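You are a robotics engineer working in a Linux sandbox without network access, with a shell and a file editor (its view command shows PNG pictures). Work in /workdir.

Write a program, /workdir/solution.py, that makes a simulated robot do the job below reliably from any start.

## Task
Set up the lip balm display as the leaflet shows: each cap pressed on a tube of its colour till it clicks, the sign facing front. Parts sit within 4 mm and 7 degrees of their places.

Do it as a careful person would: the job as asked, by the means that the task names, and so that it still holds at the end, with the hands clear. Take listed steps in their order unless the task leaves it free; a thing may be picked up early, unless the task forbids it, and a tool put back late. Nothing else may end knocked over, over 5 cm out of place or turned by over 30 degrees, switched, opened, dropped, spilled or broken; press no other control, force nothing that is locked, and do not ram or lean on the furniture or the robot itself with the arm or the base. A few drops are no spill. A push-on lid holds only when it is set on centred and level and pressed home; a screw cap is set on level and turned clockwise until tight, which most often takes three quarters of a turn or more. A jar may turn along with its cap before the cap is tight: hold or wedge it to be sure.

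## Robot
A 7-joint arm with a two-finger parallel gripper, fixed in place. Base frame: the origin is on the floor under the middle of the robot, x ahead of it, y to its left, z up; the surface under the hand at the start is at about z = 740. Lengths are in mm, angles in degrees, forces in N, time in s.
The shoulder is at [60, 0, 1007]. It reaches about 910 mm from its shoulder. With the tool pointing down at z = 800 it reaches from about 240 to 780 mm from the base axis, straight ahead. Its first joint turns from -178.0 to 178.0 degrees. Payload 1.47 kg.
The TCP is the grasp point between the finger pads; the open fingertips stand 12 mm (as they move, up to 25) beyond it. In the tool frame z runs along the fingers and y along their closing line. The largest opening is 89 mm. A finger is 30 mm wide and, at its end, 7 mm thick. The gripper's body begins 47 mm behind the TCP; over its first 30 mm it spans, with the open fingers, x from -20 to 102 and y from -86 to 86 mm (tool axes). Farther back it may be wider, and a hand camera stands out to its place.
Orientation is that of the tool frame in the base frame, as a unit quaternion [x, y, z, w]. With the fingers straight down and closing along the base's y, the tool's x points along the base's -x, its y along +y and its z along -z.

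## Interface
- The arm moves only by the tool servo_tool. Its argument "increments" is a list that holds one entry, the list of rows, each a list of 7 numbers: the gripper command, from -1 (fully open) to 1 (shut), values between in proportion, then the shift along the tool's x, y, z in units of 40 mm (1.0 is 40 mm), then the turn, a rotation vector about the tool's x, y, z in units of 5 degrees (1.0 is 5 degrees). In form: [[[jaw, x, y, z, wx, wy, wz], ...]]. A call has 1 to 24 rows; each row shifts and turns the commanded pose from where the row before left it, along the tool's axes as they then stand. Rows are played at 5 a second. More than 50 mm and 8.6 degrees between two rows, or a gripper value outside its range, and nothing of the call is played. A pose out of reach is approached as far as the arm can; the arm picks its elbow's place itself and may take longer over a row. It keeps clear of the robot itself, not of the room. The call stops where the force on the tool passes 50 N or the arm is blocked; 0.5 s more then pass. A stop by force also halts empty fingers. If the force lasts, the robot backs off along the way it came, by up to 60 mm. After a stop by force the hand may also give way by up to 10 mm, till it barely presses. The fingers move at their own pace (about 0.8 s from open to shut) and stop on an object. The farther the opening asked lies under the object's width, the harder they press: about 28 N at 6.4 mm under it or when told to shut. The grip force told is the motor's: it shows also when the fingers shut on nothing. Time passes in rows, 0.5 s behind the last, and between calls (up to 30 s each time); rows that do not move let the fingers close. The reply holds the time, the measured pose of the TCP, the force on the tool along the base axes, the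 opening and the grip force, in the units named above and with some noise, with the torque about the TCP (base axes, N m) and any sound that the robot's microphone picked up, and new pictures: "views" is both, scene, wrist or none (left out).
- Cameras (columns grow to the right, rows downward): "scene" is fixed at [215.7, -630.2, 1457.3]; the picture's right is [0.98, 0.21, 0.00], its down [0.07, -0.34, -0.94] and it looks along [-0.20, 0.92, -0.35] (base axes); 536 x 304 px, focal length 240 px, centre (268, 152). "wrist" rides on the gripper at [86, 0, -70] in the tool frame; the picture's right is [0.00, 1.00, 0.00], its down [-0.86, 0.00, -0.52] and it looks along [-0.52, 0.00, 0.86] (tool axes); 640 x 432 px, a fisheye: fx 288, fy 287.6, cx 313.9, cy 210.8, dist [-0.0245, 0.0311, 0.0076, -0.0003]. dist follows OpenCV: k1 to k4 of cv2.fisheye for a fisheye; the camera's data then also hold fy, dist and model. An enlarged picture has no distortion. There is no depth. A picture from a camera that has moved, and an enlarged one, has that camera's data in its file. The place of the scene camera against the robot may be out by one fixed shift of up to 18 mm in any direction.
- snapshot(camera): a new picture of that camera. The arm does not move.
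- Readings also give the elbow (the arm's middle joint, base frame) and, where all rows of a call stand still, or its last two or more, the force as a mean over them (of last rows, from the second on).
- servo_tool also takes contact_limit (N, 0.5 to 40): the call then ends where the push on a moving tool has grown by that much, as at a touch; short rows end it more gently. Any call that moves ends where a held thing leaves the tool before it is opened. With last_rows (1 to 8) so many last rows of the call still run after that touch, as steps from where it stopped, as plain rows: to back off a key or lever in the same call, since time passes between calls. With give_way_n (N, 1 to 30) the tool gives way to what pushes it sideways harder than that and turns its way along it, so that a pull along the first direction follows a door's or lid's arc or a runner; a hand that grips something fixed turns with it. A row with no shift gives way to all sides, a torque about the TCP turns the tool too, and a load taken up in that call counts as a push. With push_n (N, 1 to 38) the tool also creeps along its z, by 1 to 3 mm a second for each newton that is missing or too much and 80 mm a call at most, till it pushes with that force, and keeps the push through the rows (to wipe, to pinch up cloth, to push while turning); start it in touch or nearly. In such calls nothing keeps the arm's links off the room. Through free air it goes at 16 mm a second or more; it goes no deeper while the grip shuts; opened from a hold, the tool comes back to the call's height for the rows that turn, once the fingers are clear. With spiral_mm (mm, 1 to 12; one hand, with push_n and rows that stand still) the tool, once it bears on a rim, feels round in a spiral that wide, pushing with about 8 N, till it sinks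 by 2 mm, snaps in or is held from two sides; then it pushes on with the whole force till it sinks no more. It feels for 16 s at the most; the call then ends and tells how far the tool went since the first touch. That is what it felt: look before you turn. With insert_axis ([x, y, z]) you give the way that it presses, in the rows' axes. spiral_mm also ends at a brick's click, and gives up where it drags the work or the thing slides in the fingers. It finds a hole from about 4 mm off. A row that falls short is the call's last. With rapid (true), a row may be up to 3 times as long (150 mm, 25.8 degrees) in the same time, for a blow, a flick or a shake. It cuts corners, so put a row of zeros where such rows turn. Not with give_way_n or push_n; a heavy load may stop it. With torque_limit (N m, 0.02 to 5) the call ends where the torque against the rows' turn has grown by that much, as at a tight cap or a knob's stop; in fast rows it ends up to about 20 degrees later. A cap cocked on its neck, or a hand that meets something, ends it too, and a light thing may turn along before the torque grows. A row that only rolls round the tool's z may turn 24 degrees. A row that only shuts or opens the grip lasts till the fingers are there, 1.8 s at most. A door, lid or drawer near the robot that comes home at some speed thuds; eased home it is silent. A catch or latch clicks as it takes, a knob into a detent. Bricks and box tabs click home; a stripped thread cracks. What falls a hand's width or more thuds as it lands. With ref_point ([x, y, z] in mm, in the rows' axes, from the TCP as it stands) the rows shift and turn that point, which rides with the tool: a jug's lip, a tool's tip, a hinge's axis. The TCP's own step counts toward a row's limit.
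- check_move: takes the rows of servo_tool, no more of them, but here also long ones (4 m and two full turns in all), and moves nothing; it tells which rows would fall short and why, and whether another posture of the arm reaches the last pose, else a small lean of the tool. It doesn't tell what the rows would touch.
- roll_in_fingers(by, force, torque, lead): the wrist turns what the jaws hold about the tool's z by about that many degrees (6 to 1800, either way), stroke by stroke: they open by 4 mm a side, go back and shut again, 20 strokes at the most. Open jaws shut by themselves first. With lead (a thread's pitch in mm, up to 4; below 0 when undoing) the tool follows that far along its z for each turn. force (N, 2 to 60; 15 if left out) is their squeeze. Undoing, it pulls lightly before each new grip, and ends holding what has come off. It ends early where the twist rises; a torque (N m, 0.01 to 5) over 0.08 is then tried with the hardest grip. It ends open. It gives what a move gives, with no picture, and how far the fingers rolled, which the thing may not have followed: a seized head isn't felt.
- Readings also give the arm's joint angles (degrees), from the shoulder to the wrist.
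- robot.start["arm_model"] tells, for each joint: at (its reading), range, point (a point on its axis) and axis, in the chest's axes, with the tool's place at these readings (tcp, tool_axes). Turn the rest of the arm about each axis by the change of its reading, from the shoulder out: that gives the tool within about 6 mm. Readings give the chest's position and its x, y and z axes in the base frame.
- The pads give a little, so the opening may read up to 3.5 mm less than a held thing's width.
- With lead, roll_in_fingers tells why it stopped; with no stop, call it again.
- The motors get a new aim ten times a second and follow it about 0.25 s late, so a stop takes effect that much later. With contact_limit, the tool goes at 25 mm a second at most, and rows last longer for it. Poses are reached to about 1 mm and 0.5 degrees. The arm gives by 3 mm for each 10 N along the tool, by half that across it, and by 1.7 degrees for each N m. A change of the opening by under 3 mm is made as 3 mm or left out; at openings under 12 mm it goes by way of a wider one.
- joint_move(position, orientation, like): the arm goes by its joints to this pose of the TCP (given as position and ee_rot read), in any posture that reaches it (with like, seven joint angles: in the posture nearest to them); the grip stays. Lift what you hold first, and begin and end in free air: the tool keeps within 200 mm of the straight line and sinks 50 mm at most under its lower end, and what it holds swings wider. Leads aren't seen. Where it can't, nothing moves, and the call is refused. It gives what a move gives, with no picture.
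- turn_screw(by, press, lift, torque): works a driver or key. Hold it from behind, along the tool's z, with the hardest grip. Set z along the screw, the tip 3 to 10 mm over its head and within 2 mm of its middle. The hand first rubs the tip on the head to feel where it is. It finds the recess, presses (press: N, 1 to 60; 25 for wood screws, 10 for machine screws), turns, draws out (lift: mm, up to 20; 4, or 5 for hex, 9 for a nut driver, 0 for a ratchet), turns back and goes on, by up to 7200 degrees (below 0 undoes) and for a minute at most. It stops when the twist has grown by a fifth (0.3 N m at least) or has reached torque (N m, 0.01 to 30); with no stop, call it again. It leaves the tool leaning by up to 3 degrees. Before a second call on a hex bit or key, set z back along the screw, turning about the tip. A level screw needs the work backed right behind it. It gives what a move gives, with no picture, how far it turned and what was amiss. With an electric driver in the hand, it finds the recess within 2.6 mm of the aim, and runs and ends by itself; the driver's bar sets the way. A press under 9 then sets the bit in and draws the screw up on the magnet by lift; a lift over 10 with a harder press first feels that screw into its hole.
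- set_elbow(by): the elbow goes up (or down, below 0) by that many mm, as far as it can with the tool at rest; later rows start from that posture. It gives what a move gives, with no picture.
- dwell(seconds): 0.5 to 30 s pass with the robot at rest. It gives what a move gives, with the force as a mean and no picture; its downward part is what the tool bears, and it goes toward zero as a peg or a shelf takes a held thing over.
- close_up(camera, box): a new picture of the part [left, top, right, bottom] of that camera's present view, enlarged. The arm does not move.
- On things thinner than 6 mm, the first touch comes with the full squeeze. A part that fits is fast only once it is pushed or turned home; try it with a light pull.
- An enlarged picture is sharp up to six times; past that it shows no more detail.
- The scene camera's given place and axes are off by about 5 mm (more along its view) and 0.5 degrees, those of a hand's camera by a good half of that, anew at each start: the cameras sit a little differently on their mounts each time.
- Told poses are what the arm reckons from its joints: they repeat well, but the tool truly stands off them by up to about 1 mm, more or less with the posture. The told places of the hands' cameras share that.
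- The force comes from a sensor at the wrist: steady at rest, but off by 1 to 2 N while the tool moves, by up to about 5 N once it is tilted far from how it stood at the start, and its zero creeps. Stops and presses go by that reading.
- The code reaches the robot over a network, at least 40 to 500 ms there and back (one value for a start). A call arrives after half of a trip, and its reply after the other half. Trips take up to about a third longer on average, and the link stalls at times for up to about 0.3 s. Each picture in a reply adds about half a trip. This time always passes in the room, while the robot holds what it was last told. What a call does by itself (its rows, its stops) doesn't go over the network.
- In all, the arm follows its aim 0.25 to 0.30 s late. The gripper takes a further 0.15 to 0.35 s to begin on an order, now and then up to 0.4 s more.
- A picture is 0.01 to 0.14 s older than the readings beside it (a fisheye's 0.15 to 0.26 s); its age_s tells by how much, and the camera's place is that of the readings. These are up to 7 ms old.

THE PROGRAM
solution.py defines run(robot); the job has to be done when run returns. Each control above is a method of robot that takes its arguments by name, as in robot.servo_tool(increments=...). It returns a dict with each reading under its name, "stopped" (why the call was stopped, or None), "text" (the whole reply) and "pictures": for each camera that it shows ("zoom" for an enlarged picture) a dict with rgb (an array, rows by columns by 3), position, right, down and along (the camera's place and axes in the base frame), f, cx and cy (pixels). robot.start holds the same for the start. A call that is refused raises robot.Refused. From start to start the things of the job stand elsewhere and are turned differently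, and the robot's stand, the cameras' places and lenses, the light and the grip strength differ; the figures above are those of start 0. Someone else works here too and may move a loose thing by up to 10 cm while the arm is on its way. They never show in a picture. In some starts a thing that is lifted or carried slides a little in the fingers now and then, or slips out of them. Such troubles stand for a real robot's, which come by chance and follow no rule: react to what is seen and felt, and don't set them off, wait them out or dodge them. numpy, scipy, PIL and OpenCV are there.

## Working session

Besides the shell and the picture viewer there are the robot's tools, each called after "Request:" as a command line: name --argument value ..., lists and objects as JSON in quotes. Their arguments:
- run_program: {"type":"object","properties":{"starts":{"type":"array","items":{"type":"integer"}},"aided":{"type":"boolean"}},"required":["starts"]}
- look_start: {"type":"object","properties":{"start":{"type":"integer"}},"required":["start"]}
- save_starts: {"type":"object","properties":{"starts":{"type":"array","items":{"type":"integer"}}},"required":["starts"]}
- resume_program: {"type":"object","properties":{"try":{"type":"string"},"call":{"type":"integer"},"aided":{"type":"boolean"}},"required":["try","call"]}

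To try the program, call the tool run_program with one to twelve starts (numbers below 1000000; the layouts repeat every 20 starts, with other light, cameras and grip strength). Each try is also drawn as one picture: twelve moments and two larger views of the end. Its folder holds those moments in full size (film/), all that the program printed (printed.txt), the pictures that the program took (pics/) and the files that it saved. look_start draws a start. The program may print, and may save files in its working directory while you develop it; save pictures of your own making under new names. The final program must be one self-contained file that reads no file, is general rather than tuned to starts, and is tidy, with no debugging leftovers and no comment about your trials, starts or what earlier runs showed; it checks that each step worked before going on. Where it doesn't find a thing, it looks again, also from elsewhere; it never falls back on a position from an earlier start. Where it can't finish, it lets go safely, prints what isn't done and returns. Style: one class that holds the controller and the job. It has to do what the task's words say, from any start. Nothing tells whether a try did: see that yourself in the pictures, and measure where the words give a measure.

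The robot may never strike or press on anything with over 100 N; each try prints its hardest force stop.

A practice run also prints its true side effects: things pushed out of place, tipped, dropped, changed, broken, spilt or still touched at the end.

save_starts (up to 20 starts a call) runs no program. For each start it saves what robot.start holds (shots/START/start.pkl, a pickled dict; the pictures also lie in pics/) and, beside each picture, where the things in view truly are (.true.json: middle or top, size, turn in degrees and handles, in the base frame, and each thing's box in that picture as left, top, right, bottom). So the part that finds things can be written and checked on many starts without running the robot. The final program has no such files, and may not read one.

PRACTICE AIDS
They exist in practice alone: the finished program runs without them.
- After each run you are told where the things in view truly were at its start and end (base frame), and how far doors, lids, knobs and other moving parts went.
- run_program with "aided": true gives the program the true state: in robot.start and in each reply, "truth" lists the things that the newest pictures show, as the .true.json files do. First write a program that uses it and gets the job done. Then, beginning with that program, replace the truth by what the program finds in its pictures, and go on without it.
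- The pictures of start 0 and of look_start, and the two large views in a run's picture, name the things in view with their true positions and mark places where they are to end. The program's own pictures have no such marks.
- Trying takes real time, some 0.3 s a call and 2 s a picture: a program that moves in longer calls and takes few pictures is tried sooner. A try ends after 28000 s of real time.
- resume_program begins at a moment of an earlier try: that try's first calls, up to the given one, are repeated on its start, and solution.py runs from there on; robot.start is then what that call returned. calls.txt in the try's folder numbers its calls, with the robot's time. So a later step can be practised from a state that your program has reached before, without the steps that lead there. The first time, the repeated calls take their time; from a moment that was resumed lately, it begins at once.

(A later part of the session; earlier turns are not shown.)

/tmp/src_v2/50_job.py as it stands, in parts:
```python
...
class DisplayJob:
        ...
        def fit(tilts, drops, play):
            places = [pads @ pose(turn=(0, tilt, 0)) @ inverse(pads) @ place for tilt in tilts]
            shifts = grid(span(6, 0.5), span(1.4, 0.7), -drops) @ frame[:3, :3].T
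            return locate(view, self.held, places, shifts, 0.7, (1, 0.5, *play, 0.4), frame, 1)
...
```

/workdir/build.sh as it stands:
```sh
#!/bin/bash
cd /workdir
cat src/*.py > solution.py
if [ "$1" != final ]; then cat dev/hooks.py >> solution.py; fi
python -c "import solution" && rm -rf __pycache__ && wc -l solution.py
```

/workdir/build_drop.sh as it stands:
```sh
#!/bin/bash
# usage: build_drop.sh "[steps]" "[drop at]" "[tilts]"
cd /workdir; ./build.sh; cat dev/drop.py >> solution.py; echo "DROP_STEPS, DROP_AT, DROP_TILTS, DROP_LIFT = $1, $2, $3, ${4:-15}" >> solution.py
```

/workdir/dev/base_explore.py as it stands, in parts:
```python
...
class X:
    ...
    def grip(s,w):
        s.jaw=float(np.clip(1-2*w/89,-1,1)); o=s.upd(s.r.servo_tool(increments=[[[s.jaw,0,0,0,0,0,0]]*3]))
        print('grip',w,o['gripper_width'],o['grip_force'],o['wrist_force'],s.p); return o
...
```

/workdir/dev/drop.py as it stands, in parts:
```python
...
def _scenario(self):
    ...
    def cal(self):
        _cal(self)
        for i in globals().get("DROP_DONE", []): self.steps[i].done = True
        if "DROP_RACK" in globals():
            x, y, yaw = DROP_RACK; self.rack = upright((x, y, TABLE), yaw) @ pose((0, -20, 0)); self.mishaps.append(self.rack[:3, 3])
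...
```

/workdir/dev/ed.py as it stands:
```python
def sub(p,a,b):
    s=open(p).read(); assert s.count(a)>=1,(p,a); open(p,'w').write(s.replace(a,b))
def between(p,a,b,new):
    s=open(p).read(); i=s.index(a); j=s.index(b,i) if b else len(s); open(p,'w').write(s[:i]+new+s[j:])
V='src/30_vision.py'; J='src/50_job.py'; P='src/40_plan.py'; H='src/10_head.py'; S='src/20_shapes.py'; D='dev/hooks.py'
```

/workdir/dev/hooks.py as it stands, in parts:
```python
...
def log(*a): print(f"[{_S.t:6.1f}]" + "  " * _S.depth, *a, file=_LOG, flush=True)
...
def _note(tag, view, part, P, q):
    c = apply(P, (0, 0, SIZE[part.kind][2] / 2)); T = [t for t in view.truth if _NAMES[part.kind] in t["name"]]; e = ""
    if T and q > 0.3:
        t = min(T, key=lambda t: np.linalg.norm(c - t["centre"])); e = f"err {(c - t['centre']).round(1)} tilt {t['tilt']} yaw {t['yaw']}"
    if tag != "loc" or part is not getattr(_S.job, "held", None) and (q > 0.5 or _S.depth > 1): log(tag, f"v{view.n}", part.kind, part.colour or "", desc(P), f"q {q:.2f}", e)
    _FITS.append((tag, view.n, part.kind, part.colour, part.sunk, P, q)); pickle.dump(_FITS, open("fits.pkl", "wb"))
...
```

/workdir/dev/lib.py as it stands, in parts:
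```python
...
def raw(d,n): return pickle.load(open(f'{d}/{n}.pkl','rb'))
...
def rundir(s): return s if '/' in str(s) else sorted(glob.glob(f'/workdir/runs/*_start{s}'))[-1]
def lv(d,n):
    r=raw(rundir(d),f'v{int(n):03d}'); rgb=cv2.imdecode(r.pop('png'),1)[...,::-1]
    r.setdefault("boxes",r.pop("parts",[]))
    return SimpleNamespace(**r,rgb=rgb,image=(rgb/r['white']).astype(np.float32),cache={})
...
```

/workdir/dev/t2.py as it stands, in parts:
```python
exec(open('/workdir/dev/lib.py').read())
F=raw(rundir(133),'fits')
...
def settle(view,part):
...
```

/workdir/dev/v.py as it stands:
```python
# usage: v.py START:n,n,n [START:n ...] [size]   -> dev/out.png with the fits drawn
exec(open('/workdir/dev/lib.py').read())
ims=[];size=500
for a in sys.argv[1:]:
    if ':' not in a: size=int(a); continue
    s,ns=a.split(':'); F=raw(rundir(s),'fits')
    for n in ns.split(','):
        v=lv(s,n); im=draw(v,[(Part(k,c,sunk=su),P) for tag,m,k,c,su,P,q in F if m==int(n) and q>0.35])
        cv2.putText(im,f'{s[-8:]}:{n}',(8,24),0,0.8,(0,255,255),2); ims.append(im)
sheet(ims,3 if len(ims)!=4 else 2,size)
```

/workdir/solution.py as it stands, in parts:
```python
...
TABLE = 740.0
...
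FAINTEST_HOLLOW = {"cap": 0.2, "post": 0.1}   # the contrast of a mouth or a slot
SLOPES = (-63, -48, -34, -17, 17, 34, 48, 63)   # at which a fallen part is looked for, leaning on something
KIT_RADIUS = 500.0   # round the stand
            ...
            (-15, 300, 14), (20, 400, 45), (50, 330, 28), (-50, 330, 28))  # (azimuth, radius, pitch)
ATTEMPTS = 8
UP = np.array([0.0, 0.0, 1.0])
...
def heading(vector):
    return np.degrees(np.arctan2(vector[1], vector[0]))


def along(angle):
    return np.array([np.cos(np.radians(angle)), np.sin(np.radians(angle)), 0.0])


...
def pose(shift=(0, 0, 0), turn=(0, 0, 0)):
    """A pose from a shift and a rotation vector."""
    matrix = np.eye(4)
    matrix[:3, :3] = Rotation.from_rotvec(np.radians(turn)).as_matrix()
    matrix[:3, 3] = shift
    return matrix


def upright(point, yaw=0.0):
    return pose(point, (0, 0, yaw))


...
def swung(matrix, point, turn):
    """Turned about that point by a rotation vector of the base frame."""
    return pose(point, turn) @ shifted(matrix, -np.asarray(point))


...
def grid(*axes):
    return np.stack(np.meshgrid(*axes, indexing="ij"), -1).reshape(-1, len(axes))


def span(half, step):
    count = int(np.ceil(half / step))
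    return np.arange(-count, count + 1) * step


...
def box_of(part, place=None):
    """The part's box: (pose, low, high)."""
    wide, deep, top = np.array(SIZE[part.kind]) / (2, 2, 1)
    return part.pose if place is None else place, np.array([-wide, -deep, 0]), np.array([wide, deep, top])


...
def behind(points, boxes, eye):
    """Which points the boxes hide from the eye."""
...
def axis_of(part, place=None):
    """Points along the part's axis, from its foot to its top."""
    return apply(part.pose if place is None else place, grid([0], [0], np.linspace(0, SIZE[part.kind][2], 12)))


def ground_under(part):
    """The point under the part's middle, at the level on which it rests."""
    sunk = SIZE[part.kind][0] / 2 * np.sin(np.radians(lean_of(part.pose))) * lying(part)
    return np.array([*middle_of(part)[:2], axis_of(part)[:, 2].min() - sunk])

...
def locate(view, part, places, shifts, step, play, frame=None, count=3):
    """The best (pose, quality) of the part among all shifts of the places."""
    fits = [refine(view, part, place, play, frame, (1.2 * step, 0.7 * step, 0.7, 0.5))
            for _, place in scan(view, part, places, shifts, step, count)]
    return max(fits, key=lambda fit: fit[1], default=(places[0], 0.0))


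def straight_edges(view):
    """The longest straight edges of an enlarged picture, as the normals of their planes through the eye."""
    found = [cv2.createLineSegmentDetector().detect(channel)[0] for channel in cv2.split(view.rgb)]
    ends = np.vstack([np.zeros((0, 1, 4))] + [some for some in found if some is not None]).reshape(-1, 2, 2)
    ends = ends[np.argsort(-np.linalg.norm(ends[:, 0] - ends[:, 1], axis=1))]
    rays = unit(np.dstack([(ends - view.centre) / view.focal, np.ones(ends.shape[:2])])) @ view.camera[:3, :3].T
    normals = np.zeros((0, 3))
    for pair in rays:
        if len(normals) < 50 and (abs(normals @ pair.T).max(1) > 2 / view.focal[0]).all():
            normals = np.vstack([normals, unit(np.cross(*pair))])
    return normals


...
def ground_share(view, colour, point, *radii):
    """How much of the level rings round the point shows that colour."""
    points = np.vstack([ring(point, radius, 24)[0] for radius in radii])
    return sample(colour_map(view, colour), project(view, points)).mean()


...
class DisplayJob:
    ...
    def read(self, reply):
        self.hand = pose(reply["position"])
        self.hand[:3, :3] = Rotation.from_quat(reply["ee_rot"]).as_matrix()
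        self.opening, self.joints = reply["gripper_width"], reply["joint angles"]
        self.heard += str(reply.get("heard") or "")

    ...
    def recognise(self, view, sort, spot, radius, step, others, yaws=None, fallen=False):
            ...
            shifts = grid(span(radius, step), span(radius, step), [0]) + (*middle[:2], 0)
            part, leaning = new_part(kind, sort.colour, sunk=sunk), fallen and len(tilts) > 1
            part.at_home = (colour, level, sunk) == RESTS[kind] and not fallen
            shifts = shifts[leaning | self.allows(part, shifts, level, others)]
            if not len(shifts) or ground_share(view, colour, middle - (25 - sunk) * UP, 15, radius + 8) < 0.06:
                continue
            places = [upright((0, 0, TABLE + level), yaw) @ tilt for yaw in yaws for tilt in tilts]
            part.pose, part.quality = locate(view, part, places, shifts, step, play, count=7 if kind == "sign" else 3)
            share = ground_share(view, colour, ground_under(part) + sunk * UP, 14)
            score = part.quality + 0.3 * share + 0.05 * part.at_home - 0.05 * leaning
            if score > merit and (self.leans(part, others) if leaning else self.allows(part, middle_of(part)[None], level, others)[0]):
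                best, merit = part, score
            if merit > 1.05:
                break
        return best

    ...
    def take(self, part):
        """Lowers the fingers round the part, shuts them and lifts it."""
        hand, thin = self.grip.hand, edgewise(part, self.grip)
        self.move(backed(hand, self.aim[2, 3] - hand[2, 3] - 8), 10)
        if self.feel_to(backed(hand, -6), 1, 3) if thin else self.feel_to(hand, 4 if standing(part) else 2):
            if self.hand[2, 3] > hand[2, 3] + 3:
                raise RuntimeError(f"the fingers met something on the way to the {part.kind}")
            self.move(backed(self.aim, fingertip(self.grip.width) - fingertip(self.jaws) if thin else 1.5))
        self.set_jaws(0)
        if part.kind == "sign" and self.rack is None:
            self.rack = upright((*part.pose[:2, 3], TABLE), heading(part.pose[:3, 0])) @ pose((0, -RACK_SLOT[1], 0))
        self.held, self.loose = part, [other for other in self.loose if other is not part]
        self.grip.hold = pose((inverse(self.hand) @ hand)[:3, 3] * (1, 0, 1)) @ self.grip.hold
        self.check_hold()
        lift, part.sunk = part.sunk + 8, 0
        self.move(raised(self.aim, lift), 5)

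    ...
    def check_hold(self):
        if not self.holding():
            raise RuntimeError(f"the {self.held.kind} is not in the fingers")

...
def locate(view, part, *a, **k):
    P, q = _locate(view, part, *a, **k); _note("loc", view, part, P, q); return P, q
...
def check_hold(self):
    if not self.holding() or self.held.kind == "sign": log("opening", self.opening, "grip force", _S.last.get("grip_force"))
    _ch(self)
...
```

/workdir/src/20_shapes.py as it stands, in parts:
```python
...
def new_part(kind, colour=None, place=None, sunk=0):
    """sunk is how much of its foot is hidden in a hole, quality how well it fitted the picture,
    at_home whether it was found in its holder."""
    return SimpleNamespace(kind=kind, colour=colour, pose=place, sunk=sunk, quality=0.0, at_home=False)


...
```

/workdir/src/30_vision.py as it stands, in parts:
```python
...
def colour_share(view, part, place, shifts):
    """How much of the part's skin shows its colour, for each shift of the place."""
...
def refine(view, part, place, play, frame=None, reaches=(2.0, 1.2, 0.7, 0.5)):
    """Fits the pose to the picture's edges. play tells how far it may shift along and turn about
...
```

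View /workdir/dev/out.png

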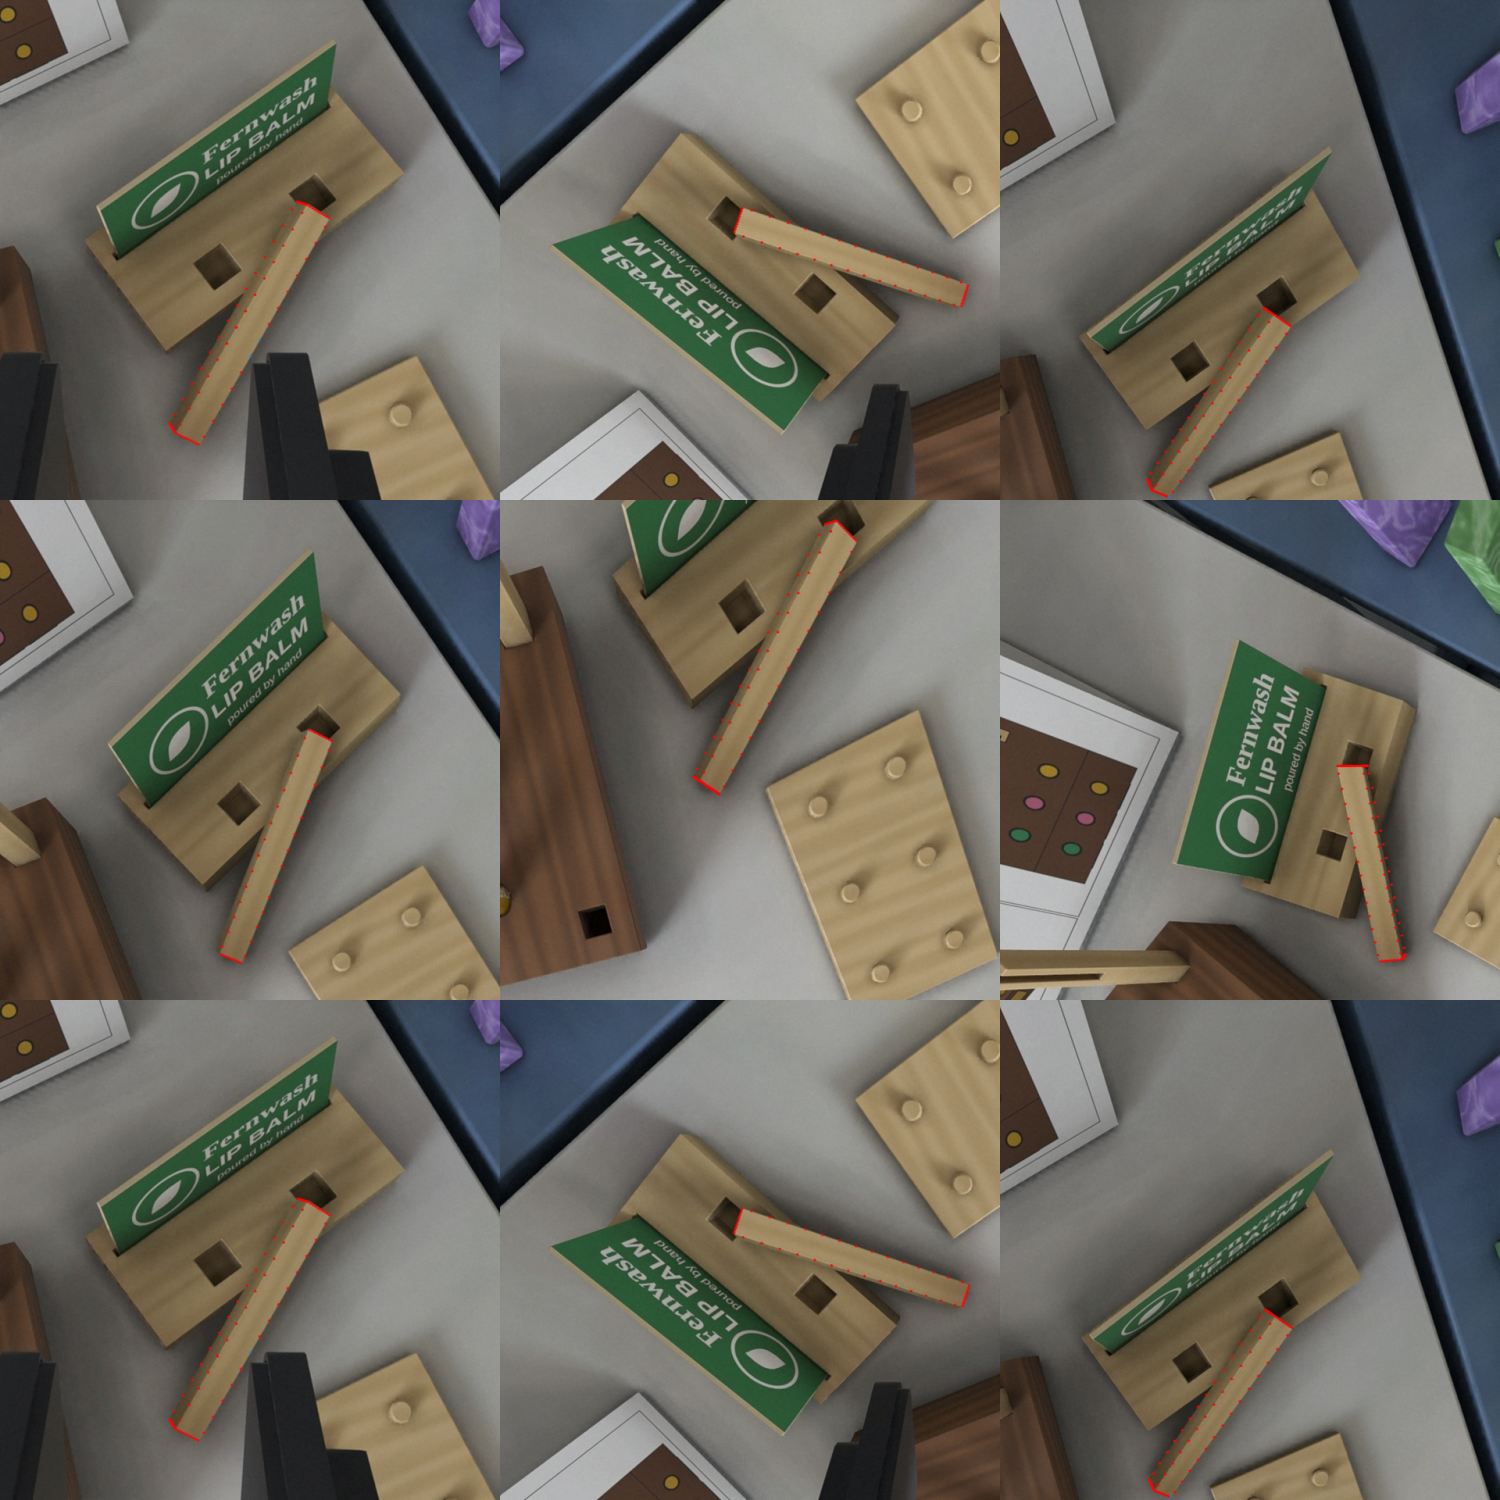

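```bash
cd /workdir && cat > dev/e.py <<'E'
exec(open('dev/ed.py').read())
sub(V,'''def straight_edges(view):''','''def settle(view, post):
    """The best (pose, quality) of a leaning post near its present pose: at another slope, or rolled."""
    low = min(axis_of(post), key=lambda point: point[2])
    places = [swung(post.pose, low, slope * along(heading(post.pose[:3, 2]) + 90)) @ upright((0, 0, 0), roll)
              for slope, roll in grid((-6, 0, 6), range(0, 88, 22))]
    return max((locate(view, post, [place], grid(span(6, 1.5), span(6, 1.5), [0]), 1.5, (3, 3, 0.7, 8, 8, 8), pose(low), 1)
                for place in places), key=lambda fit: fit[1])


def straight_edges(view):''')
sub(J,'''            share = ground_share(view, colour, ground_under(part) + sunk * UP, 14)
''','''            if leaning and kind == "post" and part.quality > 0.3:
                part.pose, part.quality = settle(view, part)
            if not part.at_home and behind(axis_of(part), [box_of(other) for other in others], eye).mean() > 0.6:
                continue
            share = ground_share(view, colour, ground_under(part) + sunk * UP, 14)
''')
sub(J,'''        self.check_hold()
        lift, part.sunk''','''        if part.kind == "post":   # the jaws square it
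            self.grip.hold = self.grip.hold @ upright((0, 0, 0), (heading(self.grip.hold[1]) + 45) % 90 - 45)
        self.check_hold()
        lift, part.sunk''')
sub(H,"SLOPES = (-63, -48, -34, -17, 17, 34, 48, 63)","SLOPES = (-63, -48, -34, -21, -10, 10, 21, 34, 48, 63)")
E
python dev/e.py; for r in runs/055* runs/056*; do echo $r $(grep -m1 "do_step sign" $r/log.txt) $(grep -m1 "do_step left post" $r/log.txt); done; sed -n '326,334p' runs/056_start133/calls.txt;  ./build_drop.sh "[13,14]" "[]" "[0]"; echo 'DROP_DONE=range(13); DROP_MISHAP=(453,-200)' >> solution.py
python - <<'E'
exec(open('/workdir/dev/ed.py').read())
sub('dev/drop.py','''        if "DROP_RACK" in globals():''','''        if "DROP_MISHAP" in globals(): self.mishaps.append(np.array([*DROP_MISHAP, TABLE]))
        if "DROP_RACK" in globals():''')
E
./build_drop.sh "[13,14]" "[]" "[0]"; echo 'DROP_DONE=range(13); DROP_MISHAP=(453,-200)' >> solution.py
```

```text
runs/055_start129 [ 582.0] > do_step sign call 325 [ 516.3] > do_step left post call 287
runs/056_start130 [ 679.9] > do_step sign call 339 [ 587.2] > do_step left post call 288
runs/056_start131 [ 645.3] > do_step sign call 364 [ 566.5] > do_step left post call 317
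runs/056_start132 [ 594.7] > do_step sign call 336 [ 523.5] > do_step left post call 292
runs/056_start133 [ 552.9] > do_step left post call 300
runs/056_start140 [ 616.0] > do_step sign call 335 [ 547.1] > do_step left post call 295
runs/056_start141 [ 729.8] > do_step sign call 334 [ 640.5] > do_step left post call 291
326 597.1 s servo_tool
327 598.4 s servo_tool
328 601.9 s servo_tool
329 603.6 s servo_tool
330 604.5 s servo_tool
331 606.6 s servo_tool
332 608.4 s joint_move
333 610.5 s servo_tool
334 610.6 s snapshot
1890 solution.py
1890 solution.py
```

Request:
resume_program --try "056_start133" --call 332 --aided true

```text
start 133: the program ran to its end; ended at 1171 s after 207 calls; force stops 0; side effects: none; picture: runs/057_start133/film.png
truly, at the start (base frame, mm): display stand middle [491.0, -98.0, 766.0], turned 167.0 degrees; mint lip balm middle [538.0, 86.0, 776.0], turned -127.0 degrees; rose lip balm middle [474.0, 109.0, 776.0], turned -102.0 degrees; honey lip balm middle [565.0, 148.0, 776.0], turned -77.0 degrees; mint lip balm middle [492.0, 66.0, 776.0], turned -52.0 degrees; rose lip balm middle [584.0, 106.0, 776.0], turned -27.0 degrees; honey lip balm middle [520.0, 128.0, 776.0], turned -2.0 degrees; sign post middle [514.0, -269.0, 806.0], turned -81.0 degrees; sign post middle [524.0, -328.0, 806.0], turned -171.0 degrees; display sign middle [555.0, -293.0, 781.0], turned -81.0 degrees; balm cap middle [312.0, -264.0, 757.0], turned 88.0 degrees; balm cap middle [411.0, -313.0, 757.0], turned 88.0 degrees; balm cap middle [361.0, -312.0, 757.0], turned 88.0 degrees; balm cap middle [430.0, -253.0, 757.0], turned 28.0 degrees; balm cap middle [362.0, -266.0, 757.0], turned 88.0 degrees; balm cap middle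 [311.0, -310.0, 757.0], turned 88.0 degrees
truly, at the end (base frame, mm): display stand middle [491.0, -98.0, 766.0], turned 167.0 degrees; mint lip balm middle [545.0, -65.0, 781.0], turned -65.0 degrees; rose lip balm middle [491.0, -100.0, 803.0], turned -134.0 degrees; honey lip balm middle [457.0, -44.0, 781.0], turned 160.0 degrees; mint lip balm middle [535.0, -111.0, 803.0], turned 14.0 degrees; honey lip balm middle [447.0, -89.0, 803.0], turned 16.0 degrees; sign post middle [545.0, -163.0, 825.0], turned 167.0 degrees; sign post middle [413.0, -131.0, 824.0], turned -14.0 degrees; display sign middle [479.0, -147.0, 875.0], turned 166.0 degrees; balm cap middle [535.0, -111.0, 830.0], turned 116.0 degrees; balm cap middle [501.0, -54.0, 808.0], turned -131.0 degrees; balm cap middle [457.0, -44.0, 808.0], turned -140.0 degrees; balm cap middle [545.0, -65.0, 808.0], turned 20.0 degrees; balm cap middle [491.0, -100.0, 830.0], turned 120.0 degrees; balm cap middle [447.0, -89.0, 830.0], turned 126.0 degrees; sign holder middle [540.0, -295.0, 749.0], turned -81.0 degrees
right post: the post is not where it was
```

```bash
cd /workdir && L=runs/057_start133/log.txt; grep -v "loc v.* \(stand\|block\|board\|rack\|tube\|cap\) " $L | grep -v "loc v.*q 0\.[0-6]" | cut -c1-170 | sed -n '5,62p'; echo; L=runs/056_start141/log.txt; n=$(grep -n "do_step sign" $L | head -1 | cut -d: -f1); tail -n +$n $L | grep -v "loc v.* \(stand\|block\|board\|rack\|tube\|cap\) " | cut -c1-190 | head -24
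```

```text
[ 640.5] mount [ 1.26 -2.17  0.09] [-0.1   0.32 -0.02] [490.9 -97.7 740. ] yaw 166.5 lean 0.0
[ 640.5] > take_stock call 20
[ 648.4]   loc v10 sign  [ 551.  -295.4  746. ] yaw -80.4 lean 9.3 q 0.80 err [-0.4 -2.6 -0.5] tilt 9 yaw -81.0
[ 670.9]   loc v19 sign  [ 551.6 -293.8  746. ] yaw -81.0 lean 8.3 q 0.96 err [-0.4  0.2 -0.4] tilt 9 yaw -81.0
[ 670.9]   loc v19 post  [ 515.1 -321.6  769.5] yaw 8.3 lean 99.7 q 0.96 err [-0.2 -0.2 -1. ] tilt 80 yaw -144.0
[ 670.9]   loc v19 post  [ 515.1 -321.6  769.8] yaw 8.2 lean 99.9 q 0.96 err [-0.2 -0.1 -0.9] tilt 80 yaw -144.0
[ 670.9]   loc v19 post  [ 515.  -321.5  770.2] yaw 7.1 lean 100.3 q 0.96 err [-0.3 -0.1 -1. ] tilt 80 yaw -144.0
[ 670.9]   loc v19 post  [ 515.1 -321.5  769.8] yaw 8.2 lean 99.9 q 0.96 err [-0.2 -0.1 -0.9] tilt 80 yaw -144.0
[ 670.9]   loc v19 post  [ 515.  -321.4  770.3] yaw 6.9 lean 100.4 q 0.96 err [-0.3 -0.1 -1. ] tilt 80 yaw -144.0
[ 670.9]   loc v19 post  [ 515.1 -321.5  769.8] yaw -144.4 lean 99.9 q 0.96 err [-0.2 -0.1 -0.9] tilt 80 yaw -144.0
[ 670.9]   loc v19 post  [ 515.1 -321.5  769.9] yaw 8.1 lean 99.9 q 0.96 err [-0.2 -0.1 -0.9] tilt 80 yaw -144.0
[ 670.9]   loc v19 post  [ 515.  -321.4  770.4] yaw 6.8 lean 100.5 q 0.96 err [-0.3 -0.1 -1. ] tilt 80 yaw -144.0
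[ 670.9]   loc v19 post  [ 515.1 -321.5  769.8] yaw -144.4 lean 99.9 q 0.96 err [-0.2 -0.1 -0.9] tilt 80 yaw -144.0
[ 670.9]   loc v19 post  [ 515.1 -321.6  769.5] yaw 8.3 lean 99.7 q 0.96 err [-0.2 -0.2 -1. ] tilt 80 yaw -144.0
[ 670.9]   loc v19 post  [ 515.1 -321.6  769.8] yaw 8.2 lean 99.9 q 0.96 err [-0.2 -0.1 -0.9] tilt 80 yaw -144.0
[ 670.9]   loc v19 post  [ 515.  -321.5  770.2] yaw 7.1 lean 100.3 q 0.96 err [-0.3 -0.1 -1. ] tilt 80 yaw -144.0
[ 670.9]   loc v19 post  [ 515.1 -321.5  769.8] yaw 8.2 lean 99.9 q 0.96 err [-0.2 -0.1 -0.9] tilt 80 yaw -144.0
[ 670.9]   loc v19 post  [ 515.  -321.4  770.3] yaw 6.9 lean 100.4 q 0.96 err [-0.3 -0.1 -1. ] tilt 80 yaw -144.0
[ 670.9]   loc v19 post  [ 515.1 -321.5  769.8] yaw -144.4 lean 99.9 q 0.96 err [-0.2 -0.1 -0.9] tilt 80 yaw -144.0
[ 670.9]   loc v19 post  [ 515.1 -321.5  769.9] yaw 8.1 lean 99.9 q 0.96 err [-0.2 -0.1 -0.9] tilt 80 yaw -144.0
[ 670.9]   loc v19 post  [ 515.  -321.4  770.4] yaw 6.8 lean 100.5 q 0.96 err [-0.3 -0.1 -1. ] tilt 80 yaw -144.0
[ 670.9]   loc v19 post  [ 515.1 -321.5  769.8] yaw -144.4 lean 99.9 q 0.96 err [-0.2 -0.1 -0.9] tilt 80 yaw -144.0
[ 670.9]   loc v20 post  [ 308.3 -284.1  747. ] yaw 176.5 lean 90.0 q 0.70 err [-112.2  -17.4  -13. ] tilt 80 yaw -144.0
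[ 670.9]   loc v20 post  [ 306.7 -322.4  747. ] yaw 178.0 lean 90.0 q 0.70 err [-113.9  -55.9  -13. ] tilt 80 yaw -144.0
[ 722.7]   loc v29 post  [ 450.  -216.6  747.3] yaw -8.5 lean 78.7 q 1.00 err [-1.   0.1 -0.5] tilt 80 yaw -144.0
[ 722.7]   loc v29 post  [ 450.9 -217.8  747.5] yaw -25.8 lean 65.0 q 0.72 err [-5.4  1.3 13.9] tilt 80 yaw -144.0
[ 722.7]   loc v29 post  [ 451.8 -216.   746.2] yaw -3.3 lean 70.8 q 0.79 err [-2.3  1.5  6.7] tilt 80 yaw -144.0
[ 722.7]   loc v29 post  [ 450.2 -216.5  747.2] yaw -4.8 lean 78.2 q 1.00 err [-1.   0.3  0. ] tilt 80 yaw -144.0
[ 722.7]   loc v29 post  [ 451.  -215.9  747.4] yaw 5.8 lean 78.3 q 0.96 err [-0.3  0.8 -0. ] tilt 80 yaw -144.0
[ 722.7]   loc v29 post  [ 450.3 -216.4  747.1] yaw -4.9 lean 77.7 q 1.00 err [-1.   0.4  0.4] tilt 80 yaw -144.0
[ 722.7]   loc v29 post  [ 451.1 -216.   747.2] yaw 6.9 lean 78.8 q 0.98 err [ 0.   0.7 -0.6] tilt 80 yaw -144.0
[ 722.7] > do_step right post  call 51
[ 722.7]   > stand_up post call 51
[ 722.7]     > free_spots call 51
[ 758.8]     > look_at_ends post call 56
[ 766.5]       hollowness (right way round) v36 0.07
[ 773.9]       loc v37 post  [ 449.9 -213.9  746.7] yaw 9.3 lean 80.2 q 0.82 err [-0.6  2.8 -2.7] tilt 80 yaw -144.0
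[ 773.9]       loc v37 post  [ 449.3 -213.   745.7] yaw 10.0 lean 80.4 q 0.79 err [-1.2  3.7 -3.9] tilt 80 yaw -144.0
[ 773.9]       loc v37 post  [ 450.4 -215.   747.6] yaw 6.3 lean 79.8 q 0.71 err [-0.2  1.7 -1.4] tilt 80 yaw -144.0
[ 773.9]       hollowness (right way round) v37 0.11
[ 773.9]     > pick post   call 61
[ 773.9]       grip none
[ 773.9]       grip [ 453. -219.  772.] roll 29 pitch 20*1 open 25.0 cost 1 strain 2.1
[ 773.9]       > unwind call 61
[ 783.0]       loc v38 post  [ 450.7 -216.4  747.9] yaw 7.1 lean 79.5 q 0.93 err [ 0.1  0.3 -0.7] tilt 80 yaw -144.0
[ 783.0]       loc v38 post  [ 450.7 -216.4  748. ] yaw 7.1 lean 79.4 q 0.91 err [ 0.1  0.3 -0.6] tilt 80 yaw -144.0
[ 783.0]       loc v38 post  [ 451.  -216.6  747.6] yaw 1.7 lean 75.4 q 0.70 err [-0.1  1.   3.4] tilt 80 yaw -144.0
[ 783.0]       loc v38 post  [ 450.8 -216.5  747.7] yaw 36.0 lean 79.3 q 0.85 err [ 0.1  0.3 -0.7] tilt 80 yaw -144.0
[ 783.0]       loc v38 post  [ 450.7 -216.4  748. ] yaw 7.4 lean 79.6 q 0.91 err [ 0.1  0.3 -0.7] tilt 80 yaw -144.0
[ 783.0]       loc v38 post  [ 450.7 -216.4  748. ] yaw 7.4 lean 79.5 q 0.91 err [ 0.1  0.3 -0.7] tilt 80 yaw -144.0
[ 783.0]       loc v38 post  [ 450.8 -216.5  747.7] yaw 35.9 lean 79.4 q 0.87 err [ 0.1  0.3 -0.8] tilt 80 yaw -144.0
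[ 783.0]       loc v38 post  [ 450.7 -216.4  748. ] yaw 7.6 lean 79.7 q 0.93 err [ 0.1  0.3 -0.8] tilt 80 yaw -144.0
[ 783.0]       loc v38 post  [ 450.7 -216.4  748. ] yaw 7.7 lean 79.7 q 0.91 err [ 0.1  0.3 -0.8] tilt 80 yaw -144.0
[ 783.0]       loc v38 post  [ 450.8 -216.5  747.7] yaw 35.9 lean 79.5 q 0.86 err [ 0.1  0.3 -0.9] tilt 80 yaw -144.0
[ 783.0]       loc v38 post  [ 450.8 -216.5  747.4] yaw 7.6 lean 79.6 q 0.90 err [ 0.2  0.2 -1.3] tilt 80 yaw -144.0
[ 783.0]       grip none
[ 783.0]       grip [ 507. -308.  790.] roll 24 pitch 0*0 open 25.0 cost 1 strain 3.2
[ 789.7]       loc v39 post  [ 451.7 -216.8  746.1] yaw 5.3 lean 78.0 q 0.73 err [ 0.8  0.1 -0.9] tilt 80 yaw -144.0

[ 729.8] > do_step sign  call 334
[ 729.8]   > pick sign  call 334
[ 734.1]     loc v82 sign  [ 554.3 -402.9  746. ] yaw -76.1 lean 4.1 q 0.88 
[ 741.3]     loc v83 sign  [ 554.2 -402.   746. ] yaw -75.9 lean 4.4 q 0.97 
[ 746.0]     call 341 {'contact_limit': 5.0} p [554.1, -401.7, 818.0] F [0.1, -1.1, 0.2] w 38.2 q [-25  82  21  59  25] |  | 
[ 748.1]     opening 2.9 grip force 22.4
[ 750.2]   > set_in sign call 343
[ 752.7]     call 345 {} p [552.5, -398.6, 845.6] F [-0.2, -1.2, -0.6] w 0.0 q [-26  82  19  61  24] | row 1: the held thing left the tool | 
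[ 752.7]     move from [ 553.9 -401.8  844.2] yaw -76.0 lean 179.9 to [ 464.5 -171.1  979.1] yaw 66.5 lean 180.0 at [ 552.5 -398.6  845.6] yaw -74.0 lean 179.8 stretch 565 bend 0.86 [-20.4, 
[ 752.7]     !! a move fell short (stopped in row 1: the held thing left the tool; the commanded pose is now the measured one)
[ 752.7]   !! a move fell short (stopped in row 1: the held thing left the tool; the commanded pose is now the measured one)
[ 752.7] > get_clear call 345
[ 757.5]   > unwind call 347
[ 762.4] > do_step sign  call 349
[ 762.4]   > find_stand call 349
[ 770.2]   > inspect sign call 352
[ 770.2]     loc v85 sign  [ 445.4 -162.1  840. ] yaw 66.3 lean 0.0 q 0.00 
[ 770.2]   > take_stock call 353
[ 772.9]     loc v87 sign  [ 555.8 -403.9  746. ] yaw -75.9 lean 0.3 q 0.99 
[ 772.9]   > pick sign  call 356
[ 785.2]     loc v88 sign  [ 554.9 -402.6  746. ] yaw -75.7 lean 0.5 q 0.99 
[ 785.2]     hollowness (right way round) v88 1.0
[ 792.3]     loc v89 sign  [ 556.  -402.2  746. ] yaw -75.7 lean 1.3 q 0.91 
[ 797.0]     call 364 {'contact_limit': 5.0} p [556.0, -402.2, 818.2] F [-0.2, -1.2, -0.1] w 38.2 q [ 15  81 -12  57  43] |  | 
```

```bash
cd /workdir && cat >> dev/hooks.py <<'E'

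_settle = settle
def settle(view, post):
    global locate
    noted, locate = locate, _locate
    try: P, q = _settle(view, post)
    finally: locate = noted
    _note("loc", view, post, P, q); return P, q
E
cat > dev/lg.sh <<'E'
#!/bin/bash
# lg.sh START [from-time] [lines]
L=$(ls -d /workdir/runs/*_start$1 | tail -1)/log.txt
grep -v "loc v" $L | awk -v t=${2:-0} '{s=$0; sub(/^\[ */,"",s); if (s+0>=t) print}' | grep -v "> unwind\|> find_stand" | cut -c1-${W:-190} | uniq | head -${3:-60}
E
chmod +x dev/lg.sh; dev/lg.sh 133 783 48
```

```text
[ 783.0]       grip none
[ 783.0]       grip [ 507. -308.  790.] roll 24 pitch 0*0 open 25.0 cost 1 strain 3.2
[ 796.1]       call 70 {'contact_limit': 5.0} p [506.6, -305.9, 788.8] F [-0.1, -0.6, 0.3] w 24.8 q [  8 111  -5  41  27] |  | 
[ 799.2]     set_down 58 strain 1.4 [311.6  -8.5 746.9] yaw 148.6 lean 80.0 roll -66 pitch 22*1
[ 812.6]     call 75 {'contact_limit': 5.0} p [335.7, 96.5, 832.0] F [0.0, 0.0, 0.0] w 14.5 q [ 27 145  11  61 -79] |  | 
[ 815.1]     call 76 {'contact_limit': 5.0} p [335.3, 95.9, 792.1] F [0.1, -0.1, 0.1] w 14.5 q [ 27 147   9  53 -78] |  | 
[ 818.8]     call 77 {'contact_limit': 3} p [336.3, 96.2, 778.1] F [0.0, 0.2, -0.1] w 14.5 q [ 26 147   8  50 -78] |  | 
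[ 818.8]     > release call 77
[ 822.5]   > stand_up post call 79
[ 822.5]     > free_spots call 79
[ 831.9]     > look_at_ends post call 84
[ 839.1]       hollowness (right way round) v42 0.06
[ 847.8]       hollowness (right way round) v43 0.16
[ 847.8]     > pick post   call 91
[ 847.8]       grip [330.  96. 772.] roll -62 pitch 25*-1 open 25.0 cost 0.0 strain 1.5
[ 856.5]       grip [330.  96. 772.] roll -62 pitch 25*-1 open 25.0 cost 0.0 strain 1.5
[ 866.1]       !! the post is not where it was
[ 866.1]     !! the post is not where it was
[ 866.1]   !! the post is not where it was
[ 866.1] > get_clear call 95
[ 876.4] > do_step right post  call 99
[ 885.6]   > inspect right post call 102
[ 885.6]   > take_stock call 103
[1012.5]   > stand_up post call 142
[1012.5]     > free_spots call 142
[1031.8]     > look_at_ends post call 148
[1037.0]       hollowness (right way round) v83 -0.19
[1037.0]     > pick post   call 150
[1037.0]       grip [321.   1. 772.] roll 99 pitch 25*1 open 25.0 cost 0.0 strain 1.8
[1046.5]       grip [321.   2. 772.] roll 99 pitch 25*1 open 25.0 cost 0.0 strain 1.8
[1057.1]       call 156 {'contact_limit': 5.0} p [321.2, 1.7, 772.1] F [0.4, -0.1, 1.0] w 25.2 q [ 52 163 -26  36 136] |  | 
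[1060.1]     set_down 91 strain 3.3 [361.6 141.7 740. ] yaw -154.8 lean 0.0 roll 0 pitch 65*-1
[1076.4]     call 163 {'contact_limit': 5.0} p [383.0, 151.5, 890.6] F [-0.3, -0.5, 0.1] w 14.0 q [ 12  87  -4 119   5] |  | 
[1078.9]     call 164 {'contact_limit': 5.0} p [382.3, 150.9, 851.8] F [0.2, 0.2, 0.2] w 14.0 q [ 11  88  -4 115   5] |  | 
[1081.3]     call 165 {'contact_limit': 3} p [382.1, 151.3, 845.8] F [0.4, -0.1, 0.5] w 14.0 q [ 11  88  -4 114   5] | row 9: touch | 
[1081.3]     > release call 165
[1086.7]   > pick post  call 167
[1086.7]     grip [362. 142. 861.] roll -90 pitch 0*0 open 25.0 cost 0.0 strain 0.5
[1092.7]     hollowness (right way round) v86 0.23
[1092.7]     grip [359. 140. 861.] roll -0 pitch 0*0 open 25.0 cost 0.0 strain 0.0
[1102.6]     call 175 {'contact_limit': 5.0} p [359.5, 140.2, 860.5] F [0.2, 0.3, 0.7] w 24.8 q [ 18 154   8  44  -5] |  | 
[1105.8]   > set_in right post call 177
[1112.3]     hold v88 post  [ 413.5 -131.   810.1] yaw -13.6 lean 0.6 q 0.86 err [ 0.2  1.6 -0.4] tilt 0 yaw -14.0
[1112.3]        hold [  0.09  -0.   120.6 ] -> [ -0.43   0.54 122.61] turn [ 0.12  0.08 -0.02]
[1112.3]     > find_hole   call 180
[1117.4]       call 182 {'contact_limit': 5.0} p [413.2, -131.2, 912.0] F [-0.1, 0.0, 0.1] w 14.0 q [ 11 141   3  53  81] | row 15: touch | 
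[1122.9]       call 184 {'contact_limit': 5.0} p [413.5, -130.9, 884.3] F [-0.3, -0.1, 1.0] w 14.0 q [ 11 143   3  48  81] | row 17: touch | 
[1122.9]     > release call 184
```

```bash
cd /workdir && grep "v4[2-5] " runs/057_start133/log.txt | grep "q 0.[5-9]\|q 1" | cut -c1-150 | uniq | tail -12; python dev/v.py 133:42,43,44,45 450
```

```text
[ 847.8]       loc v43 post  [314.7  -9.6 745.6] yaw 81.4 lean 83.6 q 0.74 err [-0.1 -1.1  5.6] tilt 90 yaw -9.0
[ 847.8]       loc v43 post  [314.7  -9.8 745.5] yaw 80.9 lean 84.4 q 0.74 err [-0.1 -1.3  4.5] tilt 90 yaw -9.0
[ 847.8]       loc v43 post  [314.7  -9.9 745.3] yaw 81.9 lean 83.8 q 0.74 err [-0.1 -1.4  5.1] tilt 90 yaw -9.0
[ 847.8]       loc v43 post  [314.5 -10.3 745. ] yaw 89.4 lean 84.6 q 0.74 err [-0.2 -1.7  3.9] tilt 90 yaw -9.0
[ 847.8]       loc v43 post  [317.7  -2.7 745.5] yaw 169.4 lean 82.1 q 0.54 err [2.7 5.6 7. ] tilt 90 yaw -9.0
[ 847.8]       loc v43 post  [314.7  -9.5 746.3] yaw -142.2 lean 90.2 q 0.80 err [-0.1 -0.7 -0.9] tilt 90 yaw -9.0
[ 847.8]       loc v43 post  [314.  -10.1 745.3] yaw 175.6 lean 90.7 q 0.55 err [-0.8 -1.3 -2.4] tilt 90 yaw -9.0
[ 856.5]       loc v44 post  [314.9  -8.8 747. ] yaw 86.5 lean 90.0 q 0.78 err [0.1 0.  0. ] tilt 90 yaw -9.0
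[ 856.5]       loc v44 post  [314.8  -9.7 745.4] yaw 83.7 lean 84.6 q 0.74 err [-0.1 -1.2  4.3] tilt 90 yaw -9.0
[ 856.5]       loc v44 post  [314.6 -10.1 745. ] yaw 88.3 lean 84.1 q 0.71 err [-0.2 -1.6  4.4] tilt 90 yaw -9.0
[ 856.5]       loc v44 post  [314.6 -10.2 744.9] yaw 88.4 lean 84.2 q 0.71 err [-0.2 -1.7  4.3] tilt 90 yaw -9.0
[ 856.5]       loc v44 post  [314.8  -9.1 746.5] yaw 176.2 lean 90.0 q 0.79 err [-0.  -0.3 -0.6] tilt 90 yaw -9.0
```

View /workdir/dev/out.png

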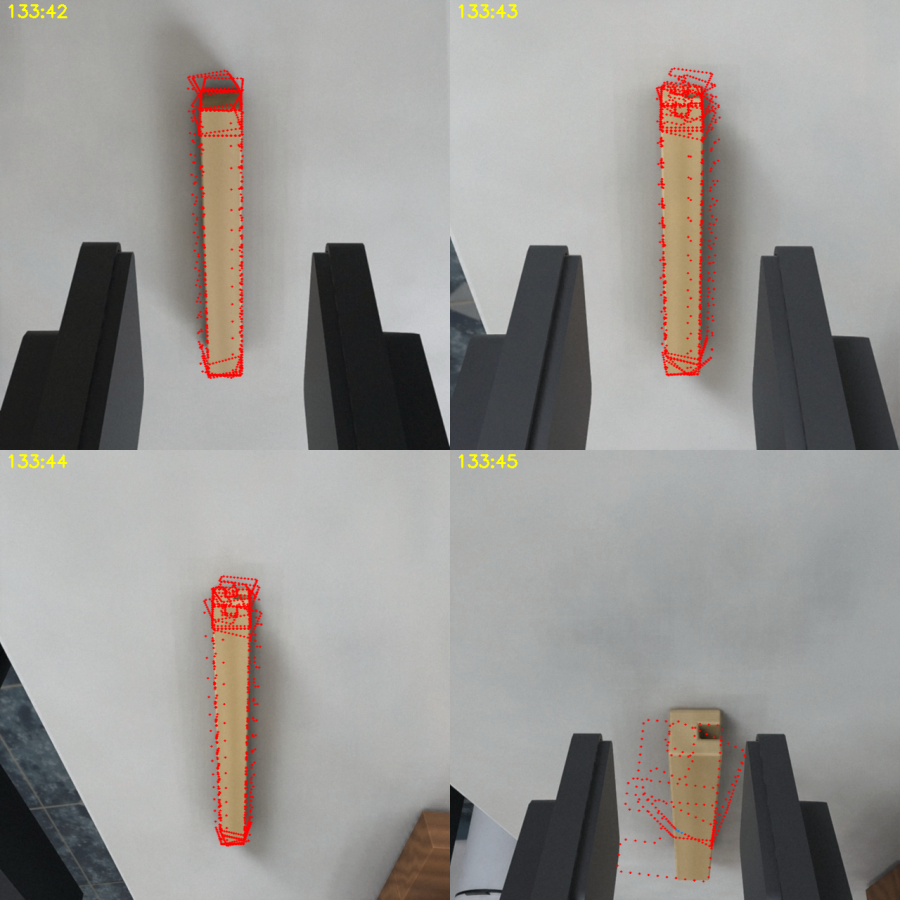

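```bash
cd /workdir && grep "v45 " runs/057_start133/log.txt | cut -c1-150 | uniq | head -4; cat > dev/t3.py <<'E'
exec(open('/workdir/dev/lib.py').read())
F=raw(rundir(133),'fits')
P0=[P for tag,m,k,c,su,P,q in F if m==44 and q>0.77][0]
v=lv(133,45); p=new_part('post',place=P0)
for r in range(0,360,90):
    P=P0@upright((0,0,0),r)
    print(r,colour_share(v,p,P,np.zeros((1,3))), [round(x[1],2) for x in [locate(v,p,[P],grid(span(10,1.5),span(10,1.5),[0]),1.5,(4,4,.01,.01,.01,6))]], refine(v,p,P,(4,4,.01,.01,.01,6))[1])
print(ground_share(v,'table',ground_under(p),15,18))
E
python dev/t3.py
```

```text
[ 866.1]       loc v45 post  [316.1 -19.3 747. ] yaw 77.6 lean 90.0 q 0.24 
[ 866.1]       loc v45 post  [311.6  -9.7 746.8] yaw 94.0 lean 68.7 q 0.34 err [ 5.  89.  22.6] tilt 90 yaw -8.0
[ 866.1]       loc v45 post  [319.   -5.  746.9] yaw 91.0 lean 63.0 q 0.26 
[ 866.1]       loc v45 post  [318.4 -12.1 746.7] yaw 129.9 lean 62.4 q 0.20 
0 [0.45] [np.float64(0.22)] 0.2
90 [0.45] [np.float64(0.24)] 0.2
180 [0.45] [np.float64(0.19)] 0.1782178217821782
270 [0.45] [np.float64(0.24)] 0.2
0.8541667
```

```bash
cd /workdir && ./build_drop.sh "[14]" "[14]" "[0]"; echo 'DROP_DONE=range(14)' >> solution.py; sed -i 's/^ATTEMPTS = 8/ATTEMPTS = 4/' solution.py
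```

```text
1898 solution.py
```

Request:
resume_program --try "056_start132" --call 336 --aided true

```text
start 132: the program ran to its end; ended at 898 s after 219 calls; force stops 0; side effects: none; picture: runs/058_start132/film.png
truly, at the start (base frame, mm): display stand middle [400.0, 279.0, 766.0], turned -173.0 degrees; mint lip balm middle [304.0, 463.0, 776.0], turned -116.0 degrees; rose lip balm middle [237.0, 474.0, 776.0], turned -91.0 degrees; honey lip balm middle [320.0, 529.0, 776.0], turned -66.0 degrees; mint lip balm middle [263.0, 436.0, 776.0], turned -41.0 degrees; rose lip balm middle [346.0, 491.0, 776.0], turned -16.0 degrees; honey lip balm middle [279.0, 502.0, 776.0], turned 9.0 degrees; sign post middle [593.0, 340.0, 806.0], turned -50.0 degrees; sign post middle [632.0, 294.0, 806.0], turned -140.0 degrees; display sign middle [640.0, 340.0, 781.0], turned -50.0 degrees; balm cap middle [583.0, 141.0, 757.0], turned 127.0 degrees; balm cap middle [556.0, 178.0, 757.0], turned 127.0 degrees; balm cap middle [516.0, 148.0, 757.0], turned 127.0 degrees; balm cap middle [503.0, 81.0, 757.0], turned 127.0 degrees; pale rail middle [127.0, 573.0, 747.0], turned -40.0 degrees; pouring block middle [292.0, 482.0, 750.0], turned -56.0 degrees
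truly, at the end (base frame, mm): display stand middle [400.0, 279.0, 766.0], turned -173.0 degrees; mint lip balm middle [440.0, 329.0, 781.0], turned -80.0 degrees; rose lip balm middle [400.0, 278.0, 803.0], turned -133.0 degrees; honey lip balm middle [350.0, 319.0, 781.0], turned -40.0 degrees; mint lip balm middle [444.0, 284.0, 804.0], turned -126.0 degrees; rose lip balm middle [395.0, 324.0, 781.0], turned -12.0 degrees; honey lip balm middle [356.0, 272.0, 803.0], turned -93.0 degrees; sign post middle [473.0, 237.0, 824.0], turned -173.0 degrees; sign post middle [338.0, 222.0, 824.0], turned 7.0 degrees; display sign middle [460.0, 284.0, 826.0], turned -140.0 degrees; balm cap middle [442.0, 286.0, 830.0], turned 156.0 degrees; balm cap middle [395.0, 324.0, 808.0], turned -151.0 degrees; balm cap middle [350.0, 319.0, 808.0], turned -149.0 degrees; balm cap middle [440.0, 329.0, 808.0], turned -153.0 degrees; balm cap middle [400.0, 278.0, 830.0], turned 124.0 degrees; balm cap middle [356.0, 272.0, 830.0], turned 144.0 degrees
sign: dropped on purpose
sign: the sign is not where it was
sign: the sign is not where it was
sign: the sign is not where it was
FAILED sign
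```

```bash
cd /workdir && dev/lg.sh 132 630 45
```

```text
[ 636.5] mount [-0.4   0.41  1.65] [ 0.01  0.35 -0.51] [400.5 278.8 740. ] yaw -172.8 lean 0.0
[ 636.5] > take_stock call 24
[ 644.0] > do_step sign  call 29
[ 644.0]   > pick sign  call 29
[ 667.5]     call 37 {'contact_limit': 5.0} p [638.5, 336.2, 816.9] F [-0.7, 0.7, -0.5] w 38.0 q [ 33  68 -29  66 -87] |  | 
[ 669.5]     opening 2.7 grip force 18.9
[ 671.2]   > set_in sign call 39
[ 677.5]     call 42 {} p [414.1, 254.7, 971.9] F [-0.3, 0.4, -0.6] w 39.9 q [ 31 123   4  63  19] |  | thud
[ 677.5]     DROPPED sign [415.2 254.9 899.7] yaw -167.1 lean 0.2
[ 677.5]     !! dropped on purpose
[ 677.5]   !! dropped on purpose
[ 677.5] > get_clear call 42
[ 682.4] > do_step sign  call 46
[ 689.2]   > inspect sign call 49
[ 689.2]   > take_stock call 50
[ 698.3]     sheet v24 sign  [455.9 297.  846.8] yaw 40.6 lean 162.2 q 0.97 err [  2.4   4.6 -12.5] tilt 16 yaw -140.0
[ 706.2]     sheet v31 sign  [453.2 291.2 860.1] yaw 40.4 lean 163.7 q 0.97 err [-0.3 -0.2  0.5] tilt 16 yaw -140.0
[ 716.4]     sheet v40 sign  [545.  126.9 797.9] yaw -142.0 lean 112.7 q 0.78 err [  65.5 -131.5  -41.6] tilt 16 yaw -140.0
[ 727.0]     sheet v52 sign  [470.8 193.4 883.6] yaw 167.5 lean 135.7 q 0.92 err [ -5.3 -72.2  32.5] tilt 16 yaw -140.0
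[ 746.5]   > pick sign  call 105
[ 750.9]     !! the sign is not where it was
[ 750.9]   !! the sign is not where it was
[ 750.9] > get_clear call 107
[ 757.8] > do_step sign  call 111
[ 764.5]   > inspect sign call 114
[ 764.5]   > take_stock call 115
[ 773.1]     sheet v72 sign  [456.8 298.4 843.8] yaw 40.7 lean 161.8 q 0.99 err [  3.4   5.6 -15.5] tilt 16 yaw -140.0
[ 781.5]     sheet v79 sign  [453.3 291.  860.1] yaw 40.5 lean 163.7 q 0.97 err [-0.3 -0.4  0.5] tilt 16 yaw -140.0
[ 791.5]     sheet v91 sign  [592.2 311.7 740.4] yaw 131.3 lean 76.8 q 0.84 err [157.7  50.2 -77.6] tilt 16 yaw -140.0
[ 807.5]     sheet v95 sign  [569.1 344.8 885.7] yaw -68.7 lean 131.7 q 0.84 err [93.2 40.  36.5] tilt 16 yaw -140.0
[ 828.5]   > pick sign  call 168
[ 832.7]     !! the sign is not where it was
[ 832.7]   !! the sign is not where it was
[ 832.7] > get_clear call 170
[ 840.0] > do_step sign  call 174
[ 846.8]   > inspect sign call 177
[ 846.8]   > take_stock call 178
[ 857.1]     sheet v120 sign  [455.8 296.3 847.7] yaw 40.6 lean 162.2 q 1.00 err [  2.4   3.8 -11.7] tilt 16 yaw -140.0
[ 865.0]     sheet v126 sign  [453.3 291.1 859.9] yaw 40.5 lean 163.7 q 0.97 err [-0.2 -0.3  0.3] tilt 16 yaw -140.0
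[ 875.1]     sheet v138 sign  [643.7 356.9 756.5] yaw -48.8 lean 103.2 q 0.83 err [158.1  50.4 -77.5] tilt 16 yaw -140.0
[ 892.2]   > pick sign  call 216
[ 896.0]     !! the sign is not where it was
[ 896.0]   !! the sign is not where it was
[ 896.0] > withdraw  call 218
[ 897.5] end cpu 112
```

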